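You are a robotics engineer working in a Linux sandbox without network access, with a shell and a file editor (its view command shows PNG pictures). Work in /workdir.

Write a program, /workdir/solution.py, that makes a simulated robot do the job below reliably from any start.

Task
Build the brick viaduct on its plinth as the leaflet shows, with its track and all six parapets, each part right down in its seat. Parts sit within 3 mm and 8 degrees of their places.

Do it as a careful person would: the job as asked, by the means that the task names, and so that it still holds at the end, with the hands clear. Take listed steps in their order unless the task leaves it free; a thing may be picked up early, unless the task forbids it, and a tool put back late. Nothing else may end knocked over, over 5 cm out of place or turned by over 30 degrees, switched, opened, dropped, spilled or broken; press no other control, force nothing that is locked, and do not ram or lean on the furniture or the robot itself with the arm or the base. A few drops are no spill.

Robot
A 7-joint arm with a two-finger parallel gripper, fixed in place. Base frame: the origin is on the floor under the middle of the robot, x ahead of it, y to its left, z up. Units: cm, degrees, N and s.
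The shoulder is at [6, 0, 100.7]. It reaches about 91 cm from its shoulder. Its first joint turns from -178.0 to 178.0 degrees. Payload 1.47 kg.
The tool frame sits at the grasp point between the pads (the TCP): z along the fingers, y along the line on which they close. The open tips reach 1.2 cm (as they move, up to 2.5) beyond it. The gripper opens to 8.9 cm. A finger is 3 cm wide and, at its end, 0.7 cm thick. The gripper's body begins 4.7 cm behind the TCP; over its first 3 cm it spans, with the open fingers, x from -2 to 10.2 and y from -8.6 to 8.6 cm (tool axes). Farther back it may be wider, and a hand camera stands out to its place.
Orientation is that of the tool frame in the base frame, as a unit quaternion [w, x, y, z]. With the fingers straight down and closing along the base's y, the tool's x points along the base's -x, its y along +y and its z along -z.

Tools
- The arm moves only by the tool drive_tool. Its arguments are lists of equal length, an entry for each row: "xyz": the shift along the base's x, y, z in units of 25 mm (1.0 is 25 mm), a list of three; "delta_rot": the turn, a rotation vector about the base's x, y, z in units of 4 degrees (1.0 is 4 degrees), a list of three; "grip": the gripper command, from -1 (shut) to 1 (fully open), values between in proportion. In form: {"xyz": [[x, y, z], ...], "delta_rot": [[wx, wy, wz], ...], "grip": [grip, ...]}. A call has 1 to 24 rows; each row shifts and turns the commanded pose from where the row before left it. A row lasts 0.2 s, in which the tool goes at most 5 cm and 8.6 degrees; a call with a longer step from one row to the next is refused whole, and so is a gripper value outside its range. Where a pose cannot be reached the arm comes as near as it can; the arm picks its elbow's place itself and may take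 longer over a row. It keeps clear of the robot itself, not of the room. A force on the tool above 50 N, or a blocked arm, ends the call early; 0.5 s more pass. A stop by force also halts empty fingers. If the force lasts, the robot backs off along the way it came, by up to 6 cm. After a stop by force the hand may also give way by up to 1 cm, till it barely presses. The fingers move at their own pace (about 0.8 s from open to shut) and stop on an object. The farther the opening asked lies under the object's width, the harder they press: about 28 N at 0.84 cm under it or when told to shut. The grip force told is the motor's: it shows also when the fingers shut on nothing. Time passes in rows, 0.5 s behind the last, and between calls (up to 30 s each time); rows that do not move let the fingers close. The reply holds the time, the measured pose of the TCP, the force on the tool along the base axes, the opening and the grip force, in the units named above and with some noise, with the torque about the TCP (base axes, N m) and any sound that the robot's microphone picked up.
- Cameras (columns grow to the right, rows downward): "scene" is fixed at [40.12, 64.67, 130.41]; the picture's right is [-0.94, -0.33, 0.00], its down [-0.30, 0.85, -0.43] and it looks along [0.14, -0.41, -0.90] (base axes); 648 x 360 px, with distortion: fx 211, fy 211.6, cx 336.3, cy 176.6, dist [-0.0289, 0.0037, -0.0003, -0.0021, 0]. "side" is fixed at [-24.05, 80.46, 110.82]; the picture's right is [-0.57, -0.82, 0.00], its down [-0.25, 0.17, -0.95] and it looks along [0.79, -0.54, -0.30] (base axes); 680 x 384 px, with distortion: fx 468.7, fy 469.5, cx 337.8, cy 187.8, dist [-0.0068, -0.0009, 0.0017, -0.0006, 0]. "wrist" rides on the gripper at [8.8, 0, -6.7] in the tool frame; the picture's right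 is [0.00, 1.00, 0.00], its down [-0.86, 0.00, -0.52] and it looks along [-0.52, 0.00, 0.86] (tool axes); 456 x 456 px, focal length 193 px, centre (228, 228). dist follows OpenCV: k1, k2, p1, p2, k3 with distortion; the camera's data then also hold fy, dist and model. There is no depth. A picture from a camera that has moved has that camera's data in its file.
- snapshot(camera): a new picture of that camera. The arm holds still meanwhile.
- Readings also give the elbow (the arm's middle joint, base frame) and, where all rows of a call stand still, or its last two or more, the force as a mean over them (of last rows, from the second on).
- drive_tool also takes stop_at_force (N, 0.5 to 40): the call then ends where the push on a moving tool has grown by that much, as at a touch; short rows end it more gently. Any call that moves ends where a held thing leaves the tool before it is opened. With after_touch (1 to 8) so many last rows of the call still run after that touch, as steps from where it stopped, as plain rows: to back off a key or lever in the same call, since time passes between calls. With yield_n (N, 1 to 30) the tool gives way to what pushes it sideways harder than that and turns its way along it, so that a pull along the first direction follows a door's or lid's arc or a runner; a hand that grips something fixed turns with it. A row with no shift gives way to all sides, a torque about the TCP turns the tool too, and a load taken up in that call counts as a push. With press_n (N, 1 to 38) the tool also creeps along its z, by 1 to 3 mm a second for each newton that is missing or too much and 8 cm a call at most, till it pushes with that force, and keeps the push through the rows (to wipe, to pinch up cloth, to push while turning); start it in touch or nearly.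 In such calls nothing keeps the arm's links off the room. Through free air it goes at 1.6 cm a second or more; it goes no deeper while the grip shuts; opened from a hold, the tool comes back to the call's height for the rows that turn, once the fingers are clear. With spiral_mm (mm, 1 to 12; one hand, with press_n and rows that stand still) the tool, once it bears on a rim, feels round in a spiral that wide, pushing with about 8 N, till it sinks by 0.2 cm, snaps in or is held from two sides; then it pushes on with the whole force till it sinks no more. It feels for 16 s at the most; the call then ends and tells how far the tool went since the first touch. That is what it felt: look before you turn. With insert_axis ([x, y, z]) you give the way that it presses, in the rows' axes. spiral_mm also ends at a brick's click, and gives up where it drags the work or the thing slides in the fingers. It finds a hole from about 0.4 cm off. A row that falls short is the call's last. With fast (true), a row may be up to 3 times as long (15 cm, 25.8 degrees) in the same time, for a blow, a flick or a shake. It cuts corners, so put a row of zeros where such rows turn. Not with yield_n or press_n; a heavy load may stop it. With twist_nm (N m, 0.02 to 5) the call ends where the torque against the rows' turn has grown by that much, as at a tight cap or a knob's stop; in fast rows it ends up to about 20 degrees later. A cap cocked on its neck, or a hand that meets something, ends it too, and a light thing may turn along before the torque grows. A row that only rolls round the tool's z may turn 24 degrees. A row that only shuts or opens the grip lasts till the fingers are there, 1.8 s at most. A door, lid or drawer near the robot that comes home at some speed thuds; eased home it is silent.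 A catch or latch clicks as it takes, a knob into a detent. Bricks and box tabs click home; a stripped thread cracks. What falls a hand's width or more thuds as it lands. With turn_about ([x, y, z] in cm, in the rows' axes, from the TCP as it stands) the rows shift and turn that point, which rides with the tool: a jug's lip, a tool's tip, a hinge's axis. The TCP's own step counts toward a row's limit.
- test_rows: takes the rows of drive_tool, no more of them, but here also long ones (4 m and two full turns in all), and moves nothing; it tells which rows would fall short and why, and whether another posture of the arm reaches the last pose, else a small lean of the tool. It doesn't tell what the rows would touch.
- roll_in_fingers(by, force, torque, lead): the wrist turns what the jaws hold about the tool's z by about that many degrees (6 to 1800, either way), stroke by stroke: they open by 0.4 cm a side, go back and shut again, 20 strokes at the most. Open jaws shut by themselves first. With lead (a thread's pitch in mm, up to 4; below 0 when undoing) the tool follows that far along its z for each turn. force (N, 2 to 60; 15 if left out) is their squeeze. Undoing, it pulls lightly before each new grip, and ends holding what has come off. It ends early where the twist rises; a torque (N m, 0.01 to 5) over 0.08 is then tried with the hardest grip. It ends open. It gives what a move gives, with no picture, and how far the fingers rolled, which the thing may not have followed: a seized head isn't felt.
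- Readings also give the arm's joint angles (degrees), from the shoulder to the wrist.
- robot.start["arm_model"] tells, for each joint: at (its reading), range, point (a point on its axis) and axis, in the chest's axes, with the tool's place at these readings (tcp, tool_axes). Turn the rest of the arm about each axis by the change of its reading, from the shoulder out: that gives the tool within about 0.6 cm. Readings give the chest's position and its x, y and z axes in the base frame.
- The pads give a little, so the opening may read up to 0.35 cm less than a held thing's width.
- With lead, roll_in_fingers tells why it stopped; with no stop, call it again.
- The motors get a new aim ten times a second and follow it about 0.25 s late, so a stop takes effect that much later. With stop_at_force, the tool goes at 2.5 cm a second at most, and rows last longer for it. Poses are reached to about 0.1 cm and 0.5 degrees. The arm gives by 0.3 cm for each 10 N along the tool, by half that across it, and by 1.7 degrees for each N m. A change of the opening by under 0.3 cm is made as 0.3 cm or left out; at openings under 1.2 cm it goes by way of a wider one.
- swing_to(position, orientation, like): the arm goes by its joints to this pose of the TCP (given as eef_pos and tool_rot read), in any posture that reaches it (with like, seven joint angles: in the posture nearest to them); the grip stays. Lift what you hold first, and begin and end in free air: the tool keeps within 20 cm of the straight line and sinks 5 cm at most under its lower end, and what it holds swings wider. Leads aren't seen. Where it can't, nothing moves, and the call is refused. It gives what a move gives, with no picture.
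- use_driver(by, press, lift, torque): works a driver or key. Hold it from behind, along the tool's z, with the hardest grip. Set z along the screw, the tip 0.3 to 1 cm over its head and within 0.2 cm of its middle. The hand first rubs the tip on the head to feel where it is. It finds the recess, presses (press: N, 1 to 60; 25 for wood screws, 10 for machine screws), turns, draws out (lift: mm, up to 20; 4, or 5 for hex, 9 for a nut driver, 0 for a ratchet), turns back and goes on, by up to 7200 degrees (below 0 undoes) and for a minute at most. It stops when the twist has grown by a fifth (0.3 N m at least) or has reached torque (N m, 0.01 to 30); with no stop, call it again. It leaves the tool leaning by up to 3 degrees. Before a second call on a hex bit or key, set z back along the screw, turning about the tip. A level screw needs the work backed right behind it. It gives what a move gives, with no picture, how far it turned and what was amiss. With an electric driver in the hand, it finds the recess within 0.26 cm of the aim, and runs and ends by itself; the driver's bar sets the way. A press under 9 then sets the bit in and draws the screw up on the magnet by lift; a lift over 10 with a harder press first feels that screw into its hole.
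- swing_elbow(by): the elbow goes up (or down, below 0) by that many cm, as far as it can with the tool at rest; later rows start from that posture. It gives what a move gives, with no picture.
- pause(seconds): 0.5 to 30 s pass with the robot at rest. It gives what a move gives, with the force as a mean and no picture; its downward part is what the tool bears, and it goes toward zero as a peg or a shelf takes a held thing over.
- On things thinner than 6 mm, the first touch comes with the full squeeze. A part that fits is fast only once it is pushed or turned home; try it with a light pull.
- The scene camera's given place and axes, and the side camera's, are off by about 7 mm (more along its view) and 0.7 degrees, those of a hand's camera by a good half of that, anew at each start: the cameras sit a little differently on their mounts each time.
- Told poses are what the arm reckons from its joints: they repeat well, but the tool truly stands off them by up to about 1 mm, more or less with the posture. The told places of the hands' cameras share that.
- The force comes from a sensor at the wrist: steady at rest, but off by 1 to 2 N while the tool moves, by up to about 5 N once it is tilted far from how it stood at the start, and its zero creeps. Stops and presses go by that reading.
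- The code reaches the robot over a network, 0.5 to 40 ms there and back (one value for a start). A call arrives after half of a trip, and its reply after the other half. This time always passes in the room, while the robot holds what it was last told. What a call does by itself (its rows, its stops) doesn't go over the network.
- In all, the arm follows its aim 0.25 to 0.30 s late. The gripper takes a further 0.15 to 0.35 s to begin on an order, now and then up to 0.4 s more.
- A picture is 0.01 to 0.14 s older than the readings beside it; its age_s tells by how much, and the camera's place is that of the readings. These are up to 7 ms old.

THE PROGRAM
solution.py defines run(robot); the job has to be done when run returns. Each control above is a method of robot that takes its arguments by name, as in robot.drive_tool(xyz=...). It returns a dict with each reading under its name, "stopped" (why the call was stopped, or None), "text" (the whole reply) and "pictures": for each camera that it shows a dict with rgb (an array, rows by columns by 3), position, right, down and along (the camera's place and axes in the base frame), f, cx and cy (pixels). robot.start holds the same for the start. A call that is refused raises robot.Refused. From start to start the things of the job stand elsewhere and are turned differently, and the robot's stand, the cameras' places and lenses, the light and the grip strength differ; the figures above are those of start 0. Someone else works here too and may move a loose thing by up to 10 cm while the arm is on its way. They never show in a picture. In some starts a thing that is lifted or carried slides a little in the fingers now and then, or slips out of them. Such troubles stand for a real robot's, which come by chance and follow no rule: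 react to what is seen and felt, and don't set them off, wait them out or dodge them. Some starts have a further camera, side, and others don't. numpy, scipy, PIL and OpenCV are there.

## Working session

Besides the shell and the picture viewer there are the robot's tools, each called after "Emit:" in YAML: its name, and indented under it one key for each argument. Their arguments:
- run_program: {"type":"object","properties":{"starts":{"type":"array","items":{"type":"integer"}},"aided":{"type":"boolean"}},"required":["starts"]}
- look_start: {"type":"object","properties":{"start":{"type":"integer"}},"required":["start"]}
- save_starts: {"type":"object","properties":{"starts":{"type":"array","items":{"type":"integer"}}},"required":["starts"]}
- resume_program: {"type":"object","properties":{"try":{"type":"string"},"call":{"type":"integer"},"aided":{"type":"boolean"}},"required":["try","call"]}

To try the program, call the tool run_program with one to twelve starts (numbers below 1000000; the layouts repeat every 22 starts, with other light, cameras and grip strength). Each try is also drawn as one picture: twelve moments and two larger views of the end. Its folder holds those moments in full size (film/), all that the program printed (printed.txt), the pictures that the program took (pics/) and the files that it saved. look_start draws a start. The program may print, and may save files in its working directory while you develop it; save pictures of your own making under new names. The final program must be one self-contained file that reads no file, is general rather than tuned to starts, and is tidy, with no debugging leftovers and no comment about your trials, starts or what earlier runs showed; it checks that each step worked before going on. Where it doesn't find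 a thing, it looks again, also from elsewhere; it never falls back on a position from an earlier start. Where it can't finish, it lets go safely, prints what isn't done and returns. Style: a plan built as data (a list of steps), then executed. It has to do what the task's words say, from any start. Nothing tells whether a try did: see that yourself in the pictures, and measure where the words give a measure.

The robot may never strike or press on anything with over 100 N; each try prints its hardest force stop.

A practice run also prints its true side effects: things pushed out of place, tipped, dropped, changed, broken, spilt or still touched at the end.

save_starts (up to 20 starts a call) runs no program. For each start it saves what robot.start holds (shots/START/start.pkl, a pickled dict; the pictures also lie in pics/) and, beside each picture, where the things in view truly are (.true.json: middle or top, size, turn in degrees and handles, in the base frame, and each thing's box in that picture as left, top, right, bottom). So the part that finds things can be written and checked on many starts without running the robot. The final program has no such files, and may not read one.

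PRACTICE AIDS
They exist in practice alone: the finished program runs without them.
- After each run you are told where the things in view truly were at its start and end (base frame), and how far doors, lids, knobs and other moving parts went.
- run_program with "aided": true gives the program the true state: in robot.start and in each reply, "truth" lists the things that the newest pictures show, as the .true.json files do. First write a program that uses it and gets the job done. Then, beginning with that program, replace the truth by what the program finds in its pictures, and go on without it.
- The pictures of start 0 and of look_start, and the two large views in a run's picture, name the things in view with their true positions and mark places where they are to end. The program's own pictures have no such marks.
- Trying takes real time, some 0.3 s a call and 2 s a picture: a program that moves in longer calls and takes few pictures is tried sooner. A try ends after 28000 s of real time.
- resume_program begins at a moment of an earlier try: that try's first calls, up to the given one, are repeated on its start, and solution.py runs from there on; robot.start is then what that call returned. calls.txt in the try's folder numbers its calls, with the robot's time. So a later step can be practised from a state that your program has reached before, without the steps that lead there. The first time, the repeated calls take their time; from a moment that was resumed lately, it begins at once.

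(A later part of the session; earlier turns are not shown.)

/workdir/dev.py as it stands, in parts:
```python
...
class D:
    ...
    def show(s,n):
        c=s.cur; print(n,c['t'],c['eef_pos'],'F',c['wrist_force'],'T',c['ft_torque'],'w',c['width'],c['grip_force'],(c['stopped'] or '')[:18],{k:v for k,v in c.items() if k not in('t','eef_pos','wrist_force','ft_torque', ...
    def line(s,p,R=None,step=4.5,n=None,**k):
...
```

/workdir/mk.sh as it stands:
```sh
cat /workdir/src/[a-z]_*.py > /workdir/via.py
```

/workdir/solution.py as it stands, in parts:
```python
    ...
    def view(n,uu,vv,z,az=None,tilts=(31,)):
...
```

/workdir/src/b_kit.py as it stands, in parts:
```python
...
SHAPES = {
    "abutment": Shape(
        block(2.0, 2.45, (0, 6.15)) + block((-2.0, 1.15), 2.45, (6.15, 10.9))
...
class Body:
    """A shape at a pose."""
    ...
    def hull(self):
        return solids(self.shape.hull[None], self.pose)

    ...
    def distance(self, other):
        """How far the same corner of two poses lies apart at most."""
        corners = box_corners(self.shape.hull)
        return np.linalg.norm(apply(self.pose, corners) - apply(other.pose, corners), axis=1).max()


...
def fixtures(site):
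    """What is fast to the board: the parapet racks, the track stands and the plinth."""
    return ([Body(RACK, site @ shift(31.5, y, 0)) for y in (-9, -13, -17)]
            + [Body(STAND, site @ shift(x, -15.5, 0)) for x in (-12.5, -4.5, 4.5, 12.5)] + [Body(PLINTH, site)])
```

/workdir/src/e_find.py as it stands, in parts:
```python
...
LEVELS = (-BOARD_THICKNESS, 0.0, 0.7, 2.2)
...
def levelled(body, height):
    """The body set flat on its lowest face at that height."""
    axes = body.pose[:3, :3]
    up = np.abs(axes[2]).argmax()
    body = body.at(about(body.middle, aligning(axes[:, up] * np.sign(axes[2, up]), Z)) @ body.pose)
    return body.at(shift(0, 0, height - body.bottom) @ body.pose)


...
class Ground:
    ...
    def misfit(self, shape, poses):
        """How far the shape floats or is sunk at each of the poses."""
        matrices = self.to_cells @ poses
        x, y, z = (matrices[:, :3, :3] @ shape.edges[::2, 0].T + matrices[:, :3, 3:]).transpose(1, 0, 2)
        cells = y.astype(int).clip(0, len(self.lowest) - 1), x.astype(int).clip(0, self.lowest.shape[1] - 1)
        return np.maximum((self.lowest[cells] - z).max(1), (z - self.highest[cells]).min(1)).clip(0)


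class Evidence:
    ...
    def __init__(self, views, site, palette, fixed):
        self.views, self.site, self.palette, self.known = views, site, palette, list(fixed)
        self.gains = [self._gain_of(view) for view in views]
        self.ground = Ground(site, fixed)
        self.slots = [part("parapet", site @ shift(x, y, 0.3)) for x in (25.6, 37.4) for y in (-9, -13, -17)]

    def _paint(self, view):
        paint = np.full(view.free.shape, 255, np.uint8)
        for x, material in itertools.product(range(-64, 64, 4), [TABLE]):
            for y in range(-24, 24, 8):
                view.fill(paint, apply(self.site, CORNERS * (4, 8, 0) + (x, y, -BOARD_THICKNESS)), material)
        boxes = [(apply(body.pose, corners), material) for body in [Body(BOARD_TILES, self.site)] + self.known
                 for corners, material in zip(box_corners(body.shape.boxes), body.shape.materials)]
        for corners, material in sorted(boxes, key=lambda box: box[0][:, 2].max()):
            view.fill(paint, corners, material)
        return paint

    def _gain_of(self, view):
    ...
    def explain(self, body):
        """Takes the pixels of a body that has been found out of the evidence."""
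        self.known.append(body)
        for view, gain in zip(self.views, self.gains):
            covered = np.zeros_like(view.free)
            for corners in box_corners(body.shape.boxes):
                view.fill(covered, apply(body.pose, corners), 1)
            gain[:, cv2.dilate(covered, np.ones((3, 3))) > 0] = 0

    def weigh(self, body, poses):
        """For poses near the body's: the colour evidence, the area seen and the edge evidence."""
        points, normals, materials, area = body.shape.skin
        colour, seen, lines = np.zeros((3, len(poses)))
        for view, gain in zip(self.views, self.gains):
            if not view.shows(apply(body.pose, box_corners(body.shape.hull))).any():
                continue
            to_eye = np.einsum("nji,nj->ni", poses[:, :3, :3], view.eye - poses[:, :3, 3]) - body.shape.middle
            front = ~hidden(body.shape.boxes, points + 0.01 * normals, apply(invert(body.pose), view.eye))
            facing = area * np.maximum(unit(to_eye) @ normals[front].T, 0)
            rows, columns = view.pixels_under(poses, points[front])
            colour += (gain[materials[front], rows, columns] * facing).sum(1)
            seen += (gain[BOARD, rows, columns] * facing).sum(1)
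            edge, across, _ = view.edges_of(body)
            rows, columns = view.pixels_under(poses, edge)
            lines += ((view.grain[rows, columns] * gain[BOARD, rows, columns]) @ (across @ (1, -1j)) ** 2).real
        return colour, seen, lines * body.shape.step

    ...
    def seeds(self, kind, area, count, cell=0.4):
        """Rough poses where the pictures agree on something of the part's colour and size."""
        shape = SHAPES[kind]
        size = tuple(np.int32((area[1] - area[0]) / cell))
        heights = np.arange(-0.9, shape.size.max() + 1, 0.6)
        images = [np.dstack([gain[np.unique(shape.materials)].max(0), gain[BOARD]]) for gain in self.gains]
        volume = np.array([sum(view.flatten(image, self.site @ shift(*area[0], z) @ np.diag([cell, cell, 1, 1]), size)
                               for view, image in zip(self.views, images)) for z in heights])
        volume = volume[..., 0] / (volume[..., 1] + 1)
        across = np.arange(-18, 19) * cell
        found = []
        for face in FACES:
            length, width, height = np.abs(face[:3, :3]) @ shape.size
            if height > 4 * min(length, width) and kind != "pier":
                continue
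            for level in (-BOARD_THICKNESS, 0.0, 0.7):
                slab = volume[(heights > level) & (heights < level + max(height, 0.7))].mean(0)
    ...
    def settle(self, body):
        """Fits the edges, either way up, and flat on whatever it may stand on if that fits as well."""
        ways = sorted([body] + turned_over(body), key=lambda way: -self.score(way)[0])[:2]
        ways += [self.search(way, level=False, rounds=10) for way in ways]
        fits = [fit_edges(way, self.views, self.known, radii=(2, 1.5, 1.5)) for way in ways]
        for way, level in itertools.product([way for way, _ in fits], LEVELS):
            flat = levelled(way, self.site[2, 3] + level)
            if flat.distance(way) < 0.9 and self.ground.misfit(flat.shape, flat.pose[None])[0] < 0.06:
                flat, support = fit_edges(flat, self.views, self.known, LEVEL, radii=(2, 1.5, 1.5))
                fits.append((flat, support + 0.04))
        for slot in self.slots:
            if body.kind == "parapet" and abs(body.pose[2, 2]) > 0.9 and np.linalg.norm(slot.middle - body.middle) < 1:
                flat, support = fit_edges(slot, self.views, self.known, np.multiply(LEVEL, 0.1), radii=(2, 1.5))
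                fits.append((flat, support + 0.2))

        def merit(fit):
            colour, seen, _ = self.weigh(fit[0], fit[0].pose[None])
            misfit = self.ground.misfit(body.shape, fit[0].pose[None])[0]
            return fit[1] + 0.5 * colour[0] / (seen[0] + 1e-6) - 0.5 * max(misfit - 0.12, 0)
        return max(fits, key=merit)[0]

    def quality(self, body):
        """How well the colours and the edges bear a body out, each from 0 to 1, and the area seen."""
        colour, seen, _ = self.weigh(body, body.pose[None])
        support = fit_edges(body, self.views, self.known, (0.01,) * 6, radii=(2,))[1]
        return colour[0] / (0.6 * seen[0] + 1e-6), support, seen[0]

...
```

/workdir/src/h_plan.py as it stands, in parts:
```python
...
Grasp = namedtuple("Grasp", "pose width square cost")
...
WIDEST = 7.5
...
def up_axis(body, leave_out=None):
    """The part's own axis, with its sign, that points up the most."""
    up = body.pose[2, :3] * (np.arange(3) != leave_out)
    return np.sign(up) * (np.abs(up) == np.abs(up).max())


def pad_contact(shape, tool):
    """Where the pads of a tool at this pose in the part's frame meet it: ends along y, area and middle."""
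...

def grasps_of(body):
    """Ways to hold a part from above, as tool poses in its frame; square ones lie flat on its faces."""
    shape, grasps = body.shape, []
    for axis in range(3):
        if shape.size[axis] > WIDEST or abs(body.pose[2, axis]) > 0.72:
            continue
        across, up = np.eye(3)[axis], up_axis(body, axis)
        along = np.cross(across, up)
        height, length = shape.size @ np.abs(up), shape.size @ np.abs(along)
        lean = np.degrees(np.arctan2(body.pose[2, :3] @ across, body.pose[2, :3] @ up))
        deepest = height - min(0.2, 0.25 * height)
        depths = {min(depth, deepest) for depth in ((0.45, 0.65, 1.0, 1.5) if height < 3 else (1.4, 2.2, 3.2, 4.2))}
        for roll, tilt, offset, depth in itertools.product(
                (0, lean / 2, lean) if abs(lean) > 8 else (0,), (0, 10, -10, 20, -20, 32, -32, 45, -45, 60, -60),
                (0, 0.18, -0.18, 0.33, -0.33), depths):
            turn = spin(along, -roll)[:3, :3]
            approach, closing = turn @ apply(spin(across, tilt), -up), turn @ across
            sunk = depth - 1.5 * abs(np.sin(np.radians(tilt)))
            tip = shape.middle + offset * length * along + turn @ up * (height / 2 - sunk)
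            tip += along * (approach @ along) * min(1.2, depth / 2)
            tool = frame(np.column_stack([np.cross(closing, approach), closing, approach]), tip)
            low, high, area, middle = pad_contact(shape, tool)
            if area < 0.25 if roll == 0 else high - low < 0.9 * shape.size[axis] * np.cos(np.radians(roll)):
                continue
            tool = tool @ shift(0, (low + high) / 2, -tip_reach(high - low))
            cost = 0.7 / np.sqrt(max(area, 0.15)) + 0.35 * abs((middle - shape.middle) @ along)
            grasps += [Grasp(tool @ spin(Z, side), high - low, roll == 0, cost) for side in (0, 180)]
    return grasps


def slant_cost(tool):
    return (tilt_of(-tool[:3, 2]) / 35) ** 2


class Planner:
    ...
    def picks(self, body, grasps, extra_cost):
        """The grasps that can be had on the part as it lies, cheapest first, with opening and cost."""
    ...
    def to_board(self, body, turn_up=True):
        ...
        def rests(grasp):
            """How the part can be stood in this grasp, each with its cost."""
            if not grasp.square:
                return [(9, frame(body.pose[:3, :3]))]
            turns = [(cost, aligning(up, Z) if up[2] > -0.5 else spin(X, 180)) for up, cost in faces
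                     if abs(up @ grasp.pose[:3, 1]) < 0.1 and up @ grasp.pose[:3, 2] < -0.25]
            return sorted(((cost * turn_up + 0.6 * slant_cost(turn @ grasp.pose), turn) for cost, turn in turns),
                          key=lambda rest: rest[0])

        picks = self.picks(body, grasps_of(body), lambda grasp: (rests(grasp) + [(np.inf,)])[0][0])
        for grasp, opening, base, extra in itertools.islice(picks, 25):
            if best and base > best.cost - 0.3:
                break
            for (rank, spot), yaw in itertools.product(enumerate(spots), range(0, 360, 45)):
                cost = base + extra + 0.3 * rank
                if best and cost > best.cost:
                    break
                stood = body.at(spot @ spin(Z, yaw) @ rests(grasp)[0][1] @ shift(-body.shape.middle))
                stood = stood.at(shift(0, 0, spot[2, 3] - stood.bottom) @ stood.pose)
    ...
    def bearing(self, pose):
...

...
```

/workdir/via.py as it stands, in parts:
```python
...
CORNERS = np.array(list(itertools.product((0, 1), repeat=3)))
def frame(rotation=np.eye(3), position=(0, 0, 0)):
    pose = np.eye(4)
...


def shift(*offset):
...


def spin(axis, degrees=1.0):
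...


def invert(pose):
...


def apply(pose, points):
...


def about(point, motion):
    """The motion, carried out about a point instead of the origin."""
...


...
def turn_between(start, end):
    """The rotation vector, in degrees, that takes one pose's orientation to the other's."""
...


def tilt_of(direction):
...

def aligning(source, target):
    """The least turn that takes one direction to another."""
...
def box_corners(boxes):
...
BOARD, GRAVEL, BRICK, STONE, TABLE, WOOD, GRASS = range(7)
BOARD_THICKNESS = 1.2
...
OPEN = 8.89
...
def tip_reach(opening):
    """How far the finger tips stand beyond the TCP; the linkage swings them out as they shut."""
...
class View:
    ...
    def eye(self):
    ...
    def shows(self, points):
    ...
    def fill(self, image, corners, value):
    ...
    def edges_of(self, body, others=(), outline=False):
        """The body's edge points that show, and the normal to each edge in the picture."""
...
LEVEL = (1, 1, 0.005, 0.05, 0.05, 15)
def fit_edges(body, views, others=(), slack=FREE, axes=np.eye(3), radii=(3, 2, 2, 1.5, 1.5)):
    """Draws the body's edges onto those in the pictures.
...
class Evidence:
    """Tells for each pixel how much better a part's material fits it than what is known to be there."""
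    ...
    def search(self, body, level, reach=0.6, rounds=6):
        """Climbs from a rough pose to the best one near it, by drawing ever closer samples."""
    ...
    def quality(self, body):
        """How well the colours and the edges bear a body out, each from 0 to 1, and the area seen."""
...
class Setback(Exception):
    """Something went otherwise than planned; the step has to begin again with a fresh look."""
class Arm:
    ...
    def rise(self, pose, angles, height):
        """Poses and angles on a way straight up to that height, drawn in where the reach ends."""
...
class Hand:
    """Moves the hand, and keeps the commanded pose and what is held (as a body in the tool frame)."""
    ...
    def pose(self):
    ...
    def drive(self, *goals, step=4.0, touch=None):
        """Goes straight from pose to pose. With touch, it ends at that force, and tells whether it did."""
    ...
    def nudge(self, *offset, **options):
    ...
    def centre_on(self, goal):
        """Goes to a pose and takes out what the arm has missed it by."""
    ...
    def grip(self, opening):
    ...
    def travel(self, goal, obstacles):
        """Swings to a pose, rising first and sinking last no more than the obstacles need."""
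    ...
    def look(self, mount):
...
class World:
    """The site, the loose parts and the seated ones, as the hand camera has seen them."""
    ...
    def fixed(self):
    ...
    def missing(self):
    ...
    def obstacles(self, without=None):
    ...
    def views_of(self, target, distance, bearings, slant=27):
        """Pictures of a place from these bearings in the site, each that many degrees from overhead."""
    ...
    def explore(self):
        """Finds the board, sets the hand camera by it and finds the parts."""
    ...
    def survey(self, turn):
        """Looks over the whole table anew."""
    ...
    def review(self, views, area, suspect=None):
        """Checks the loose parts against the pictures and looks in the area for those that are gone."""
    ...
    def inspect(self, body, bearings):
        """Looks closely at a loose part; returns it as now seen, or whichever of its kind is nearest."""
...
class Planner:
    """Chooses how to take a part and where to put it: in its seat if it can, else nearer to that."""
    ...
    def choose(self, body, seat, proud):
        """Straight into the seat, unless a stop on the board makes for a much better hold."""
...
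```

```bash
cd /workdir; python - <<'E'
p='/workdir/src/e_find.py'; s=open(p).read()
s=s.replace('''        for x, material in itertools.product(range(-64, 64, 4), [TABLE]):
            for y in range(-24, 24, 8):
                view.fill(paint, apply(self.site, CORNERS * (4, 8, 0) + (x, y, -BOARD_THICKNESS)), material)
''','''        for x, y in itertools.product(range(-64, 64, 8), range(-24, 24, 8)):
            if y < 16 or not -32 < x < 24:
                view.fill(paint, apply(self.site, CORNERS * (8, 8, 0) + (x, y, -BOARD_THICKNESS)), TABLE)
''')
s=s.replace('''        for view, gain in zip(self.views, self.gains):
            if not view.shows(apply(body.pose, box_corners(body.shape.hull))).any():
                continue
            to_eye''','''        for view in self.views_on(body):
            gain = self.gains[view]
            to_eye''')
s=s.replace("self.gains = [self._gain_of(view) for view in views]","self.gains, self.best_views = {view: self._gain_of(view) for view in views}, {}")
s=s.replace("for view, gain in zip(self.views, self.gains):","for view, gain in self.gains.items():")
s=s.replace("for gain in self.gains]","for gain in self.gains.values()]")
s=s.replace("fit_edges(way, self.views,","fit_edges(way, views,").replace("fit_edges(flat, self.views,","fit_edges(flat, views,").replace("fit_edges(slot, self.views,","fit_edges(slot, views,").replace("fit_edges(body, self.views,","fit_edges(body, self.views_on(body),")
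s=s.replace("        ways = sorted([body] + turned_over","        views = self.views_on(body)\n        ways = sorted([body] + turned_over")
s=s.replace('''    def weigh(self''','''    def views_on(self, body):
        """The few views that show most of the place where the body is."""
        cell = tuple(np.round(body.middle[:2] / 6))
        if cell not in self.best_views:
            points = np.r_[6 * np.array(cell), self.site[2, 3]] + np.vstack([CORNERS * 8, CORNERS * 4 + 2]) - (4, 4, 0)
            self.best_views[cell] = sorted(self.views, key=lambda view: -(
                view.shows(points) / np.linalg.norm(points - view.eye, axis=1) ** 2).sum())[:6]
        return self.best_views[cell]

    def weigh(self''')
s=s.replace('''        for way, level in itertools.product([way for way, _ in fits], LEVELS):
            flat = levelled(way, self.site[2, 3] + level)
            if flat.distance(way) < 0.9 and self.ground.misfit(flat.shape, flat.pose[None])[0] < 0.06:
                flat, support = fit_edges(flat, views, self.known, LEVEL, radii=(2, 1.5, 1.5))
                fits.append((flat, support + 0.04))
''','''        flats = []
        for (way, _), level in itertools.product(fits, LEVELS):
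            flat = levelled(way, self.site[2, 3] + level)
            if (flat.distance(way) < 0.9 and self.ground.misfit(flat.shape, flat.pose[None])[0] < 0.06
                    and all(flat.distance(other) > 0.15 for other in flats)):
                flats.append(flat)
        for flat in flats:
            flat, support = fit_edges(flat, views, self.known, LEVEL, radii=(2, 1.5, 1.5))
            fits.append((flat, support + 0.04))
''')
s=s.replace('''        images = [np.dstack([gain[np.unique(shape.materials)].max(0), gain[BOARD]]) for gain in self.gains.values()]
''','''        images = [cv2.merge([gain[np.unique(shape.materials)].max(0), gain[BOARD]]) for gain in self.gains.values()]
''')
s=s.replace("volume = volume[..., 0] / (volume[..., 1] + 1)","volume = volume[..., 0] / (volume[..., 1] + 1)")
open(p,'w').write(s)

p='/workdir/src/h_plan.py'; s=open(p).read()
a=s.index("def grasps_of("); b=s.index("def slant_cost(")
s=s[:a]+'''def grasps_along(body, axis, approach, closing, offsets):
    """Grasps across one of the part's axes with the tool turned so, at several places and depths."""
    shape, across, up = body.shape, np.eye(3)[axis], up_axis(body, axis)
    along, sideways = np.cross(across, up), np.cross(closing, approach)
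    height, length = shape.size @ np.abs(up), shape.size @ np.abs(along)
    skew = np.degrees(np.arccos(min(abs(closing @ across), 1)))
    deepest = height - min(0.2, 0.25 * height)
    depths = {min(depth, deepest) for depth in ((0.45, 0.65, 1.0, 1.5) if height < 3 else (1.4, 2.2, 3.2, 4.2))}
    for offset, depth in itertools.product(offsets, sorted(depths)):
        tip = shape.middle + up * (height / 2 - depth + 1.5 * abs(sideways @ up))
        tip += along * (offset * length + (approach @ along) * min(1.2, depth / 2))
        tool = frame(np.column_stack([sideways, closing, approach]), tip)
        low, high, area, middle = pad_contact(shape, tool)
        if area > 0.25 if skew < 1 else np.ptp(pad_contact(shape, tool @ shift(0, 0, -0.15))[:2]) > 0.95 * shape.size[axis]:
            tool = tool @ shift(0, (low + high) / 2, -tip_reach(min(high - low, OPEN)))
            cost = 0.35 * abs((middle - shape.middle) @ along) + 0.7 * (axis != 1)
            cost += 0.7 / np.sqrt(area) if skew < 1 else 1 + (skew / 18) ** 2 + 0.5 / depth
            yield from (Grasp(tool @ spin(Z, side), high - low, skew < 1, cost) for side in (0, 180))


def grasps_of(body, outward=None):
    """Ways to hold a part, as tool poses in its frame.

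    Square grasps lie flat on two faces. Given the way out from the robot, skew ones are added,
    which keep the tool upright or lean it outward whichever way the part lies.
    """
    grasps = []
    for axis in np.flatnonzero(body.shape.size < WIDEST):
        across = np.eye(3)[axis]
        if abs(body.pose[2, axis]) < 0.72:
            for tilt in (0, 10, -10, 20, -20, 32, -32, 45, -45, 60, -60):
                approach = apply(spin(across, tilt), -up_axis(body, axis))
                grasps += grasps_along(body, axis, approach, across, (0, 0.18, -0.18, 0.33, -0.33))
        for tilt, roll in itertools.product((0, 15, 25, 35, 45) if outward is not None else (), range(0, 180, 12)):
            turn = (invert(body.pose) @ spin(np.cross(outward, Z), tilt) @ spin(Z, roll) @ spin(X, 180))[:3, :3]
            if 0.66 < abs(turn[axis, 1]) < 0.995:
                grasps += grasps_along(body, axis, turn[:, 2], turn[:, 1], (0, 0.25, -0.25))
    return grasps


'''+s[b:]
s=s.replace("picks = self.picks(body, grasps_of(body), lambda","picks = self.picks(body, grasps_of(body, self.bearing(body.pose)), lambda")
s=s.replace("return [(9, frame(body.pose[:3, :3]))]","return [(9 * (now > 0), frame(body.pose[:3, :3]))]")
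s=s.replace("for grasp, opening, base, extra in itertools.islice(picks, 25):","for grasp, opening, base, extra in itertools.islice(picks, 40):")
open(p,'w').write(s)
E
sh mk.sh; rm m/found*; (python t11.py 5,0,3,4,7,9,11,12 > o1.txt 2>&1 & python t11.py 1,2,13,15,17,18,19,20 > o2.txt 2>&1; wait); cat o1.txt o2.txt
```

```text
Still running in the background as job /tmp/bash_jobs.1000/b33076550c1d (pid 3110).
```

```bash
cd /workdir; cat > src/i_build.py <<'E'
# ------------------------------------------------------------------------------------ the plan

Step = namedtuple("Step", "name kind place rests_on")
SPANS = {"left": -9.0, "middle": 0.0, "right": 9.0}
LEGS = ["left abutment", "left pier", "right pier", "right abutment"]

PLAN = [
    Step("left abutment", "abutment", shift(-14.5, 0, 1.4), []),
    Step("right abutment", "abutment", shift(14.5, 0, 1.4) @ spin(Z, 180), []),
    Step("left pier", "pier", shift(-4.5, 0, 1.4), []),
    Step("right pier", "pier", shift(4.5, 0, 1.4), []),
    *(Step(f"{span} arch", "arch", shift(x, 0, 7.55), LEGS[i:i + 2]) for i, (span, x) in enumerate(SPANS.items())),
    *(Step(f"{span} deck", "deck", shift(x, 0, 11.95), [f"{span} arch"]) for span, x in SPANS.items()),
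    Step("left track", "track", shift(-6.8, 0, 12.83), ["left deck", "middle deck"]),
    Step("right track", "track", shift(6.8, 0, 12.83), ["right deck", "middle deck"]),
    *(Step(f"{side} {span} parapet", "parapet", shift(x, y, 12.75), [f"{span} deck"])
      for side, y in (("far", 2.3), ("near", -2.3)) for span, x in SPANS.items()),
]
PLACES = {step.name: step.place for step in PLAN}

# Per kind: the height over its seat from which it is lined up, and how proud it may be let go.
Fit = namedtuple("Fit", "hover proud")
FITS = {"abutment": Fit(1.8, 0), "pier": Fit(1.8, 0), "arch": Fit(6.6, 0), "deck": Fit(2.6, 0),
        "track": Fit(2.4, 0.25), "parapet": Fit(2.5, 0)}
PROBES = [(0, 0), (0, 0), (0, 0.13), (0, -0.13), (0.17, 0), (-0.17, 0),
          (0.15, 0.15), (-0.15, -0.15), (0.15, -0.15), (-0.15, 0.15), (0, 0.28), (0, -0.28), (0.35, 0), (-0.35, 0)]
TRIES_PER_STEP = 10


# --------------------------------------------------------------------------------- doing the job

class Builder:
    def __init__(self, robot):
        self.hand = Hand(robot)
        self.world = World(self.hand, [step.kind for step in PLAN])
        self.planner = Planner(self.world)

    def seat_of(self, step, view=None):
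        """Where the step's part belongs, going by what it rests on, as seen in this view if one is given."""
        world, seats = self.world, []
        supports = [(world.seated[name], PLACES[name]) for name in step.rests_on] or [(Body(PLINTH, world.site), np.eye(4))]
        for support, place in supports:
            if view:
                others = [body for body in world.fixed() + [self.hand.load] if body.distance(support) > 1e-6]
                support = fit_edges(support, [view], others, (0.12, 0.12, 0.005, 0.02, 0.02, 0.4), radii=(2.5, 2, 1.5))[0]
            seats += [pose @ invert(place) @ step.place for pose in (support.pose, support.pose @ spin(Z, 180))
                      if pose[:3, 0] @ (world.site @ place)[:3, 0] > 0]
        seat = world.site @ step.place
        move = np.mean([(other - seat)[:3, 3] for other in seats], 0) * (1, 1, 0)
        return shift(move) @ seat @ spin(Z, np.mean([turn_between(seat, other)[2] for other in seats]))

    def check_hold(self, view, loosely=False):
        """Finds how the held part sits in the fingers, which it may have slid or turned in."""
        hand, world = self.hand, self.world
        load, axes = hand.held.at(view.tool @ hand.held.pose), view.tool[:3, :3]
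        known = world.fixed() + world.loose
        fits = [fit_edges(load, [view], known, (0.12, 0.06, 0.05, 0.3, 0.5, 0.4), axes, (2.5, 2, 1.5, 1.5))]
        evidence = Evidence([view], world.site, world.palette, known, grounded=False)
        closing = None if loosely else np.abs(hand.held.pose[1, :3]).argmax()
        slack = (1, 0.3, 1, 8, 15, 8) if loosely else (0.5, 0.06, 0.3, 0.3, 5, 0.4)
        for start in [load] + [evidence.search(load, closing, reach, rounds=9) for reach in (0.5, 1.2)]:
            slid, support = fit_edges(start, [view], known, slack, axes, (2.5, 2, 1.5, 1.5))
            fits.append((slid, support - 0.07 * (not loosely)))
        load, support = max(fits, key=lambda fit: fit[1] + 0.3 * evidence.quality(fit[0])[0])
        if DEBUG: DEBUG('hold', hand.held, load.at(invert(view.tool) @ load.pose), [round(f[1],2) for f in fits])
        if support > 0.35:
            hand.held = load.at(invert(view.tool) @ load.pose)

    def sight(self, body):
        """A last look at a part from where the hand is about to go down on it."""
        view = self.hand.look(self.world.mount)
        others = self.world.fixed() + [other for other in self.world.loose if other is not body]
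        seen, support = fit_edges(body, [view], others, (0.15, 0.15, 0.02, 0.3, 0.3, 1), radii=(3, 2, 1.5))
        if DEBUG: DEBUG('sight', body, seen, support)
        if support < 0.35 and len(view.edges_of(body, others)[0]) > 25:
            raise Setback(f"a {body.kind} has been moved")
        return seen if support > 0.5 else body

    def take(self, transfer):
        hand, world, grasp = self.hand, self.world, transfer.grasp
        tool = transfer.body.pose @ grasp.pose
        self.planner.failed.append(tool)
        hand.grip(transfer.opening)
        hand.travel(tool @ shift(0, 0, -STAND_OFF), world.obstacles())
        body = self.sight(transfer.body)
        tool = body.pose @ grasp.pose
        hand.centre_on(tool @ shift(0, 0, -STAND_OFF))
        if hand.drive(hand.aim @ shift(0, 0, STAND_OFF), step=0.4, touch=5):
            if np.linalg.norm((hand.pose - tool)[:3, 3]) > 0.3:
                hand.drive(hand.aim @ shift(0, 0, -2))
                raise Setback(f"the fingers met something on the way to a {body.kind}")
            hand.drive(hand.aim @ shift(0, 0, -0.12))
        least = body.shape.size[np.abs(grasp.pose[:3, 1]).argmax()] if not grasp.square else grasp.width
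        hand.grip(least - 1.3)
        width = hand.reading["width"]
        if not max(least - 0.45, 0.12) < width < grasp.width + 0.3 or hand.reading["grip_force"] < 8:
            raise Setback(f"the fingers missed a {body.kind}")
        held = invert(hand.pose) @ body.pose
        if grasp.square or width < least + 0.03:
            closing = held[:3, np.abs(held[1, :3]).argmax()]
            held = about(apply(held, body.shape.middle), aligning(closing * np.sign(closing[1]), Y)) @ held
            held[1, 3] -= np.mean(pad_contact(body.shape, invert(held) @ shift(0, 0, tip_reach(width)))[:2])
        world.loose.remove(transfer.body)
        hand.held, hand.held_width = body.at(held), width
        if hand.nudge(0, 0, 1.5, step=0.4, touch=20):
            raise Setback(f"a {body.kind} does not come free")
        self.planner.failed.pop()

    def let_go(self, side):
        """Opens a little and draws back; returns the part where it was left."""
        hand = self.hand
        body = hand.load
        hand.grip(max(hand.held_width + 0.1 + 2 * side, 1.3))
        hand.drive(hand.aim @ shift(0, 0, -STAND_OFF), step=1.0)
        return body

    def stand(self, loosely=False):
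        """Stands the held part on a free place of the board."""
        hand, world = self.hand, self.world
        hand.drive(*(pose for pose, _ in hand.arm.rise(hand.aim, hand.angles, hand.aim[2, 3] + 2)))
        self.check_hold(hand.look(world.mount), loosely)
        place = self.planner.place_for(hand.load, Grasp(invert(hand.held.pose), hand.held_width, True, 0))
        if place is None:
            raise Setback("there is no place to put the part down")
        goal = place[1]
        hand.travel(shift(0, 0, 3) @ goal @ invert(hand.held.pose), world.obstacles())
        self.check_hold(hand.look(world.mount))
        hand.drive(shift(0, 0, 1) @ goal @ invert(hand.held.pose), step=0.4, touch=3)
        hand.nudge(0, 0, -2, step=0.1, touch=2.5)
        world.loose.append(self.let_go(0.6))

    def insert(self, step, goal):
        """Lines the held part up over its seat and lowers it, feeling round if it lands on the rim."""
        hand, world, fit = self.hand, self.world, FITS[step.kind]
        flip = spin(Z, 180 * (goal[:3, 0] @ self.seat_of(step)[:3, 0] < 0))
        hand.travel(shift(0, 0, fit.hover) @ goal @ invert(hand.held.pose), world.obstacles())
        for probe in PROBES:
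            view = hand.look(world.mount)
            self.check_hold(view)
            seat = self.seat_of(step, view)
            tool = seat @ shift(*probe, 0) @ flip @ invert(hand.held.pose)
            if tilt_of(-tool[:3, 2]) > 50:
                break
            hand.centre_on(shift(0, 0, fit.hover - 0.5) @ tool)
            touched = hand.nudge(0, 0, 0.15 - fit.hover, step=0.18, touch=3.5)
            gap = hand.load.pose[2, 3] - seat[2, 3]
            if DEBUG: DEBUG('insert', step, probe, gap, touched, seat)
            if gap < 0.2 + 0.2 * fit.proud:
                return self.let_go(0.4)
            hand.drive(shift(0, 0, fit.hover + tool[2, 3] - hand.aim[2, 3]) @ hand.aim, step=1.0)
        raise Setback(f"the {step.name} does not go into its seat")

    def judge(self, step, body, views):
        """The part as the views show it if it is right down in its seat, else None."""
        seat = self.seat_of(step)
        seat = min((body.at(seat), body.at(seat @ spin(Z, 180))), key=body.distance)
        others = fixtures(self.world.site) + [other for name, other in self.world.seated.items() if name != step.name]
        starts = [body.pose] + [seat.pose @ shift(0, 0, rise) @ spin(Y, pitch) for rise, pitch in
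                                ((0, 0), (0.4, 0), (0.25, 3), (0.25, -3))]
        seen, support = max((fit_edges(body.at(pose), views, others, radii=(2.5, 2, 1.5, 1.5)) for pose in starts),
                            key=lambda fit: fit[1])
        ends = body.shape.hull[1] * np.array([(1, 0.5, 0), (-1, 0.5, 0), (1, -0.5, 0), (-1, -0.5, 0)])
        off = np.abs((apply(seen.pose, ends) - apply(seat.pose, ends)) @ self.world.site[:3, :3])
        if DEBUG: DEBUG('judge', step, seen, support, off.max(0))
        if support > 0.45 and off[:, 2].max() < 0.22 and off[:, :2].max() < 0.4:
            return fit_edges(levelled(seen, seat.pose[2, 3]), views, others, LEVEL, radii=(2, 1.5))[0]
        return None

    def verify(self, step, body):
        self.hand.grip(OPEN)
        top = apply(body.pose, body.shape.hull[1] * (0, 0, 0.6))
        views = self.world.views_of(top, 19, (-135, -20), slant=38)
        if seated := self.judge(step, body, views):
            self.world.seated[step.name] = seated
            return
        self.world.loose.append(body)
        self.world.review(views, self.world.area_round(body), body)
        raise Setback(f"the {step.name} is not down in its seat")

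    def advance(self, step, attempt):
        """Moves one part: into the step's seat, or else to where that is easier."""
        world, planner, proud = self.world, self.planner, FITS[step.kind].proud
        if not any(body.kind == step.kind for body in world.loose):
            raise Setback(f"no {step.kind} is in sight")
        seat = self.seat_of(step)
        body = planner.easiest(step.kind, seat, proud)
        body = world.inspect(body, np.add((-150, -30) if up_axis(body)[2] > 0 else (-170, -80, 10), 50 * attempt))
        transfer = planner.choose(body, seat, proud)
        if DEBUG: DEBUG('plan', step, body, transfer)
        if transfer is None:
            raise Setback(f"a {step.kind} cannot be grasped")
        self.take(transfer)
        if transfer.seats:
            self.verify(step, self.insert(step, transfer.goal))
        else:
            self.stand(loosely=not transfer.grasp.square)

    def recover(self, attempt):
        """Frees the hand, and looks for whatever has gone astray."""
        hand = self.hand
        if hand.held is not None:
            self.stand()
        elif hand.reading["width"] < hand.order + 0.3 or hand.reading["grip_force"] > 5:
            hand.grip(hand.reading["width"] + 1.2)
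            hand.drive(hand.aim @ shift(0, 0, -STAND_OFF), step=1.0)
        if self.world.missing():
            self.world.survey(turn=25 * attempt)

    def do(self, step):
        for attempt in range(TRIES_PER_STEP):
            try:
                self.advance(step, attempt)
            except Setback as setback:
                print(f"{step.name}: {setback}")
                try:
                    self.recover(attempt)
                except Setback as second:
                    print(f"{step.name}: {second}")
            if step.name in self.world.seated:
                return


def run(robot):
    builder = Builder(robot)
    builder.world.explore()
    for step in PLAN:
        if all(name in builder.world.seated for name in step.rests_on):
            builder.do(step)
    print("not done:", [step.name for step in PLAN if step.name not in builder.world.seated])
E
cat o1.txt o2.txt
```

```text
found 18 51
5 54 s arc(47,-7) [3.6 w4.2 o6.0 t24>24 rough]>(-36,6) | tra(8,-16) [4.1 w2.5 o4.3 t32>58]>(-33,1) FAIL | tra(-8,-16) [4.3 w2.5 o4.3 t32>58]>(-33,1) FAIL | par(41,1) [4.8 w0.8 o2.6 t24>25 rough]>(-33,1)
found 18 42
0 71 s arc(43,-2) [2.8 w4.3 o6.1 t34>35 rough]>(-33,6) | tra(9,-16) [4.1 w2.5 o4.3 t31>58]>(-33,-12) FAIL | tra(-8,-16) [4.1 w2.5 o4.3 t32>58]>(-33,-12) FAIL | par(45,-13) [4.1 w0.6 o2.4 t19>20] | par(23,5) [4.3 w1.3 o3.1 t14>15 rough]>(-33,-12)
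found 18 42
3 19 s abu(-54,-15) [4.0 w4.0 o5.8 t30>58]>(-36,-4) | tra(-8,-15) [4.2 w2.5 o4.3 t32>57]>(-36,6) FAIL | tra(8,-16) [4.3 w2.5 o4.3 t31>58]>(-36,6) FAIL
found 18 34
4 34 s dec(-44,-13) FAIL | tra(8,-16) [4.1 w2.5 o4.3 t31>58]>(-33,-2) FAIL | tra(-9,-16) [4.2 w2.5 o4.3 t31>58]>(-33,-2) FAIL | par(46,-18) [11.6 w1.7 o3.5 t0>0]>(-33,-2) [6.1 w1.7 o3.5 t19>69]>(-33,-2) FAIL | par(37,-11) FAIL
found 18 46
7 27 s arc(46,11) [3.4 w4.3 o6.1 t24>24 rough]>(-33,6) | tra(9,-15) [4.2 w2.5 o4.3 t20>70]>(-33,-14) FAIL | par(46,-4) [11.7 w1.7 o3.5 t1>10]>(-33,-14) [5.8 w1.7 o3.5 t19>70]>(-33,-14) FAIL
found 18 51
9 34 s arc(43,6) [3.2 w4.0 o5.8 t22>31] | tra(-11,14) FAIL | tra(5,14) FAIL | par(45,-4) [3.4 w0.8 o2.0 t14>15 rough]>(-33,-2)
found 18 38
11 34 s tra(-9,-16) [4.3 w2.5 o4.3 t20>70]>(-33,-7) [9.6 w2.5 o4.3 t0>0]>(-33,-14) [9.6 w2.5 o4.3 t0>0]>(-33,-14) [9.6 w2.5 o4.3 t0>0]>(-33,-14) | tra(8,-16) [4.3 w2.5 o4.3 t31>58]>(-33,-7) [9.6 w2.5 o4.3 t0>0]>(-33,-14) [9.6 w2.5 o4.3 t0>0]>(-33,-14) [9.6 w2.5 o4.3 t0>0]>(-33,-14)
found 18 25
12 23 s tra(9,-16) [4.0 w2.5 o4.3 t31>58]>(-33,1) FAIL | tra(-9,-16) [4.2 w2.5 o4.3 t31>58]>(-33,1) FAIL | par(45,-5) FAIL
found 18 47
1 40 s pie(-50,-5) [3.9 w2.0 o3.8 t31>58]>(-27,1) | arc(26,6) [2.3 w4.2 o6.0 t14>15 rough]>(-33,6) | arc(37,6) [4.8 w4.1 o5.9 t34>35 rough]>(-33,6) | tra(9,-16) [4.0 w2.5 o4.3 t31>58]>(-33,-4) FAIL | tra(-9,-16) [4.1 w2.5 o4.3 t31>58]>(-33,-4) FAIL | par(45,-3) [15.1 w1.8 o3.6 t24>24 rough]>(-33,-4) [6.6 w1.7 o3.5 t19>69]>(-33,-4) FAIL | par(39,-11) FAIL
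found 18 39
2 41 s pie(-53,-4) [6.1 w2.0 o3.8 t19>69]>(-33,6) | tra(-9,-15) [4.1 w2.5 o4.3 t31>58]>(-36,-9) FAIL | tra(9,-15) [4.1 w2.5 o4.3 t32>58]>(-36,-9) FAIL | par(42,-3) [2.8 w0.7 o2.5 t14>14 rough]>(-36,-9)
found 18 30
13 16 s tra(9,-16) [4.1 w2.5 o4.3 t31>58]>(-33,-2) FAIL | tra(-9,-16) [4.2 w2.5 o4.3 t31>58]>(-33,-2) FAIL | par(45,-12) [13.1 w1.9 o3.7 t14>14 rough]>(-33,-2) [11.6 w1.7 o3.5 t0>0]>(-33,-2) [11.6 w1.7 o3.5 t0>0]>(-33,-2) [11.6 w1.7 o3.5 t0>0]>(-33,-2)
found 18 41
15 43 s pie(-52,-5) [3.3 w4.9 o6.7 t32>57]>(-36,5) | arc(37,7) [3.8 w4.0 o5.8 t31>32] | tra(8,-16) [4.1 w2.5 o4.3 t32>57]>(-33,0) FAIL | tra(-8,-15) [4.2 w2.5 o4.3 t31>57]>(-33,0) FAIL | par(40,-2) [2.9 w0.8 o2.6 t14>15 rough]>(-33,0)
found 18 36
17 27 s arc(44,9) [3.3 w4.4 o6.2 t24>25 rough]>(-36,0) | tra(-8,-16) [4.1 w2.5 o4.3 t32>58]>(-36,-5) FAIL | tra(9,-16) [4.2 w2.5 o4.3 t32>58]>(-36,-5) FAIL
found 18 42
18 21 s tra(-8,-16) [4.2 w2.5 o4.3 t31>58]>(-33,-7) [9.6 w2.5 o4.3 t0>0]>(-33,-14) [9.6 w2.5 o4.3 t0>0]>(-33,-14) [9.6 w2.5 o4.3 t0>0]>(-33,-14) | tra(9,-16) [4.3 w2.5 o4.3 t32>58]>(-33,-14) FAIL | par(47,-2) [7.1 w1.7 o2.9 t19>70]>(-33,-7) FAIL
found 18 51
19 42 s arc(26,6) [3.4 w4.6 o6.4 t14>14 rough]>(-33,5) | arc(39,4) [6.5 w4.1 o5.9 t34>34 rough]>(-33,5) | tra(-8,-16) [4.1 w2.5 o4.3 t32>57]>(-33,-12) FAIL | tra(9,-16) [4.1 w2.5 o4.3 t32>57]>(-33,-12) FAIL | par(46,-3) FAIL
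found 18 44
20 26 s arc(43,11) [4.2 w4.3 o6.1 t24>24 rough]>(27,0) | tra(-9,-16) [4.2 w2.5 o4.3 t32>57]>(-36,-5) FAIL | tra(9,-16) [4.2 w2.5 o4.3 t32>57]>(-36,-5) FAIL
```

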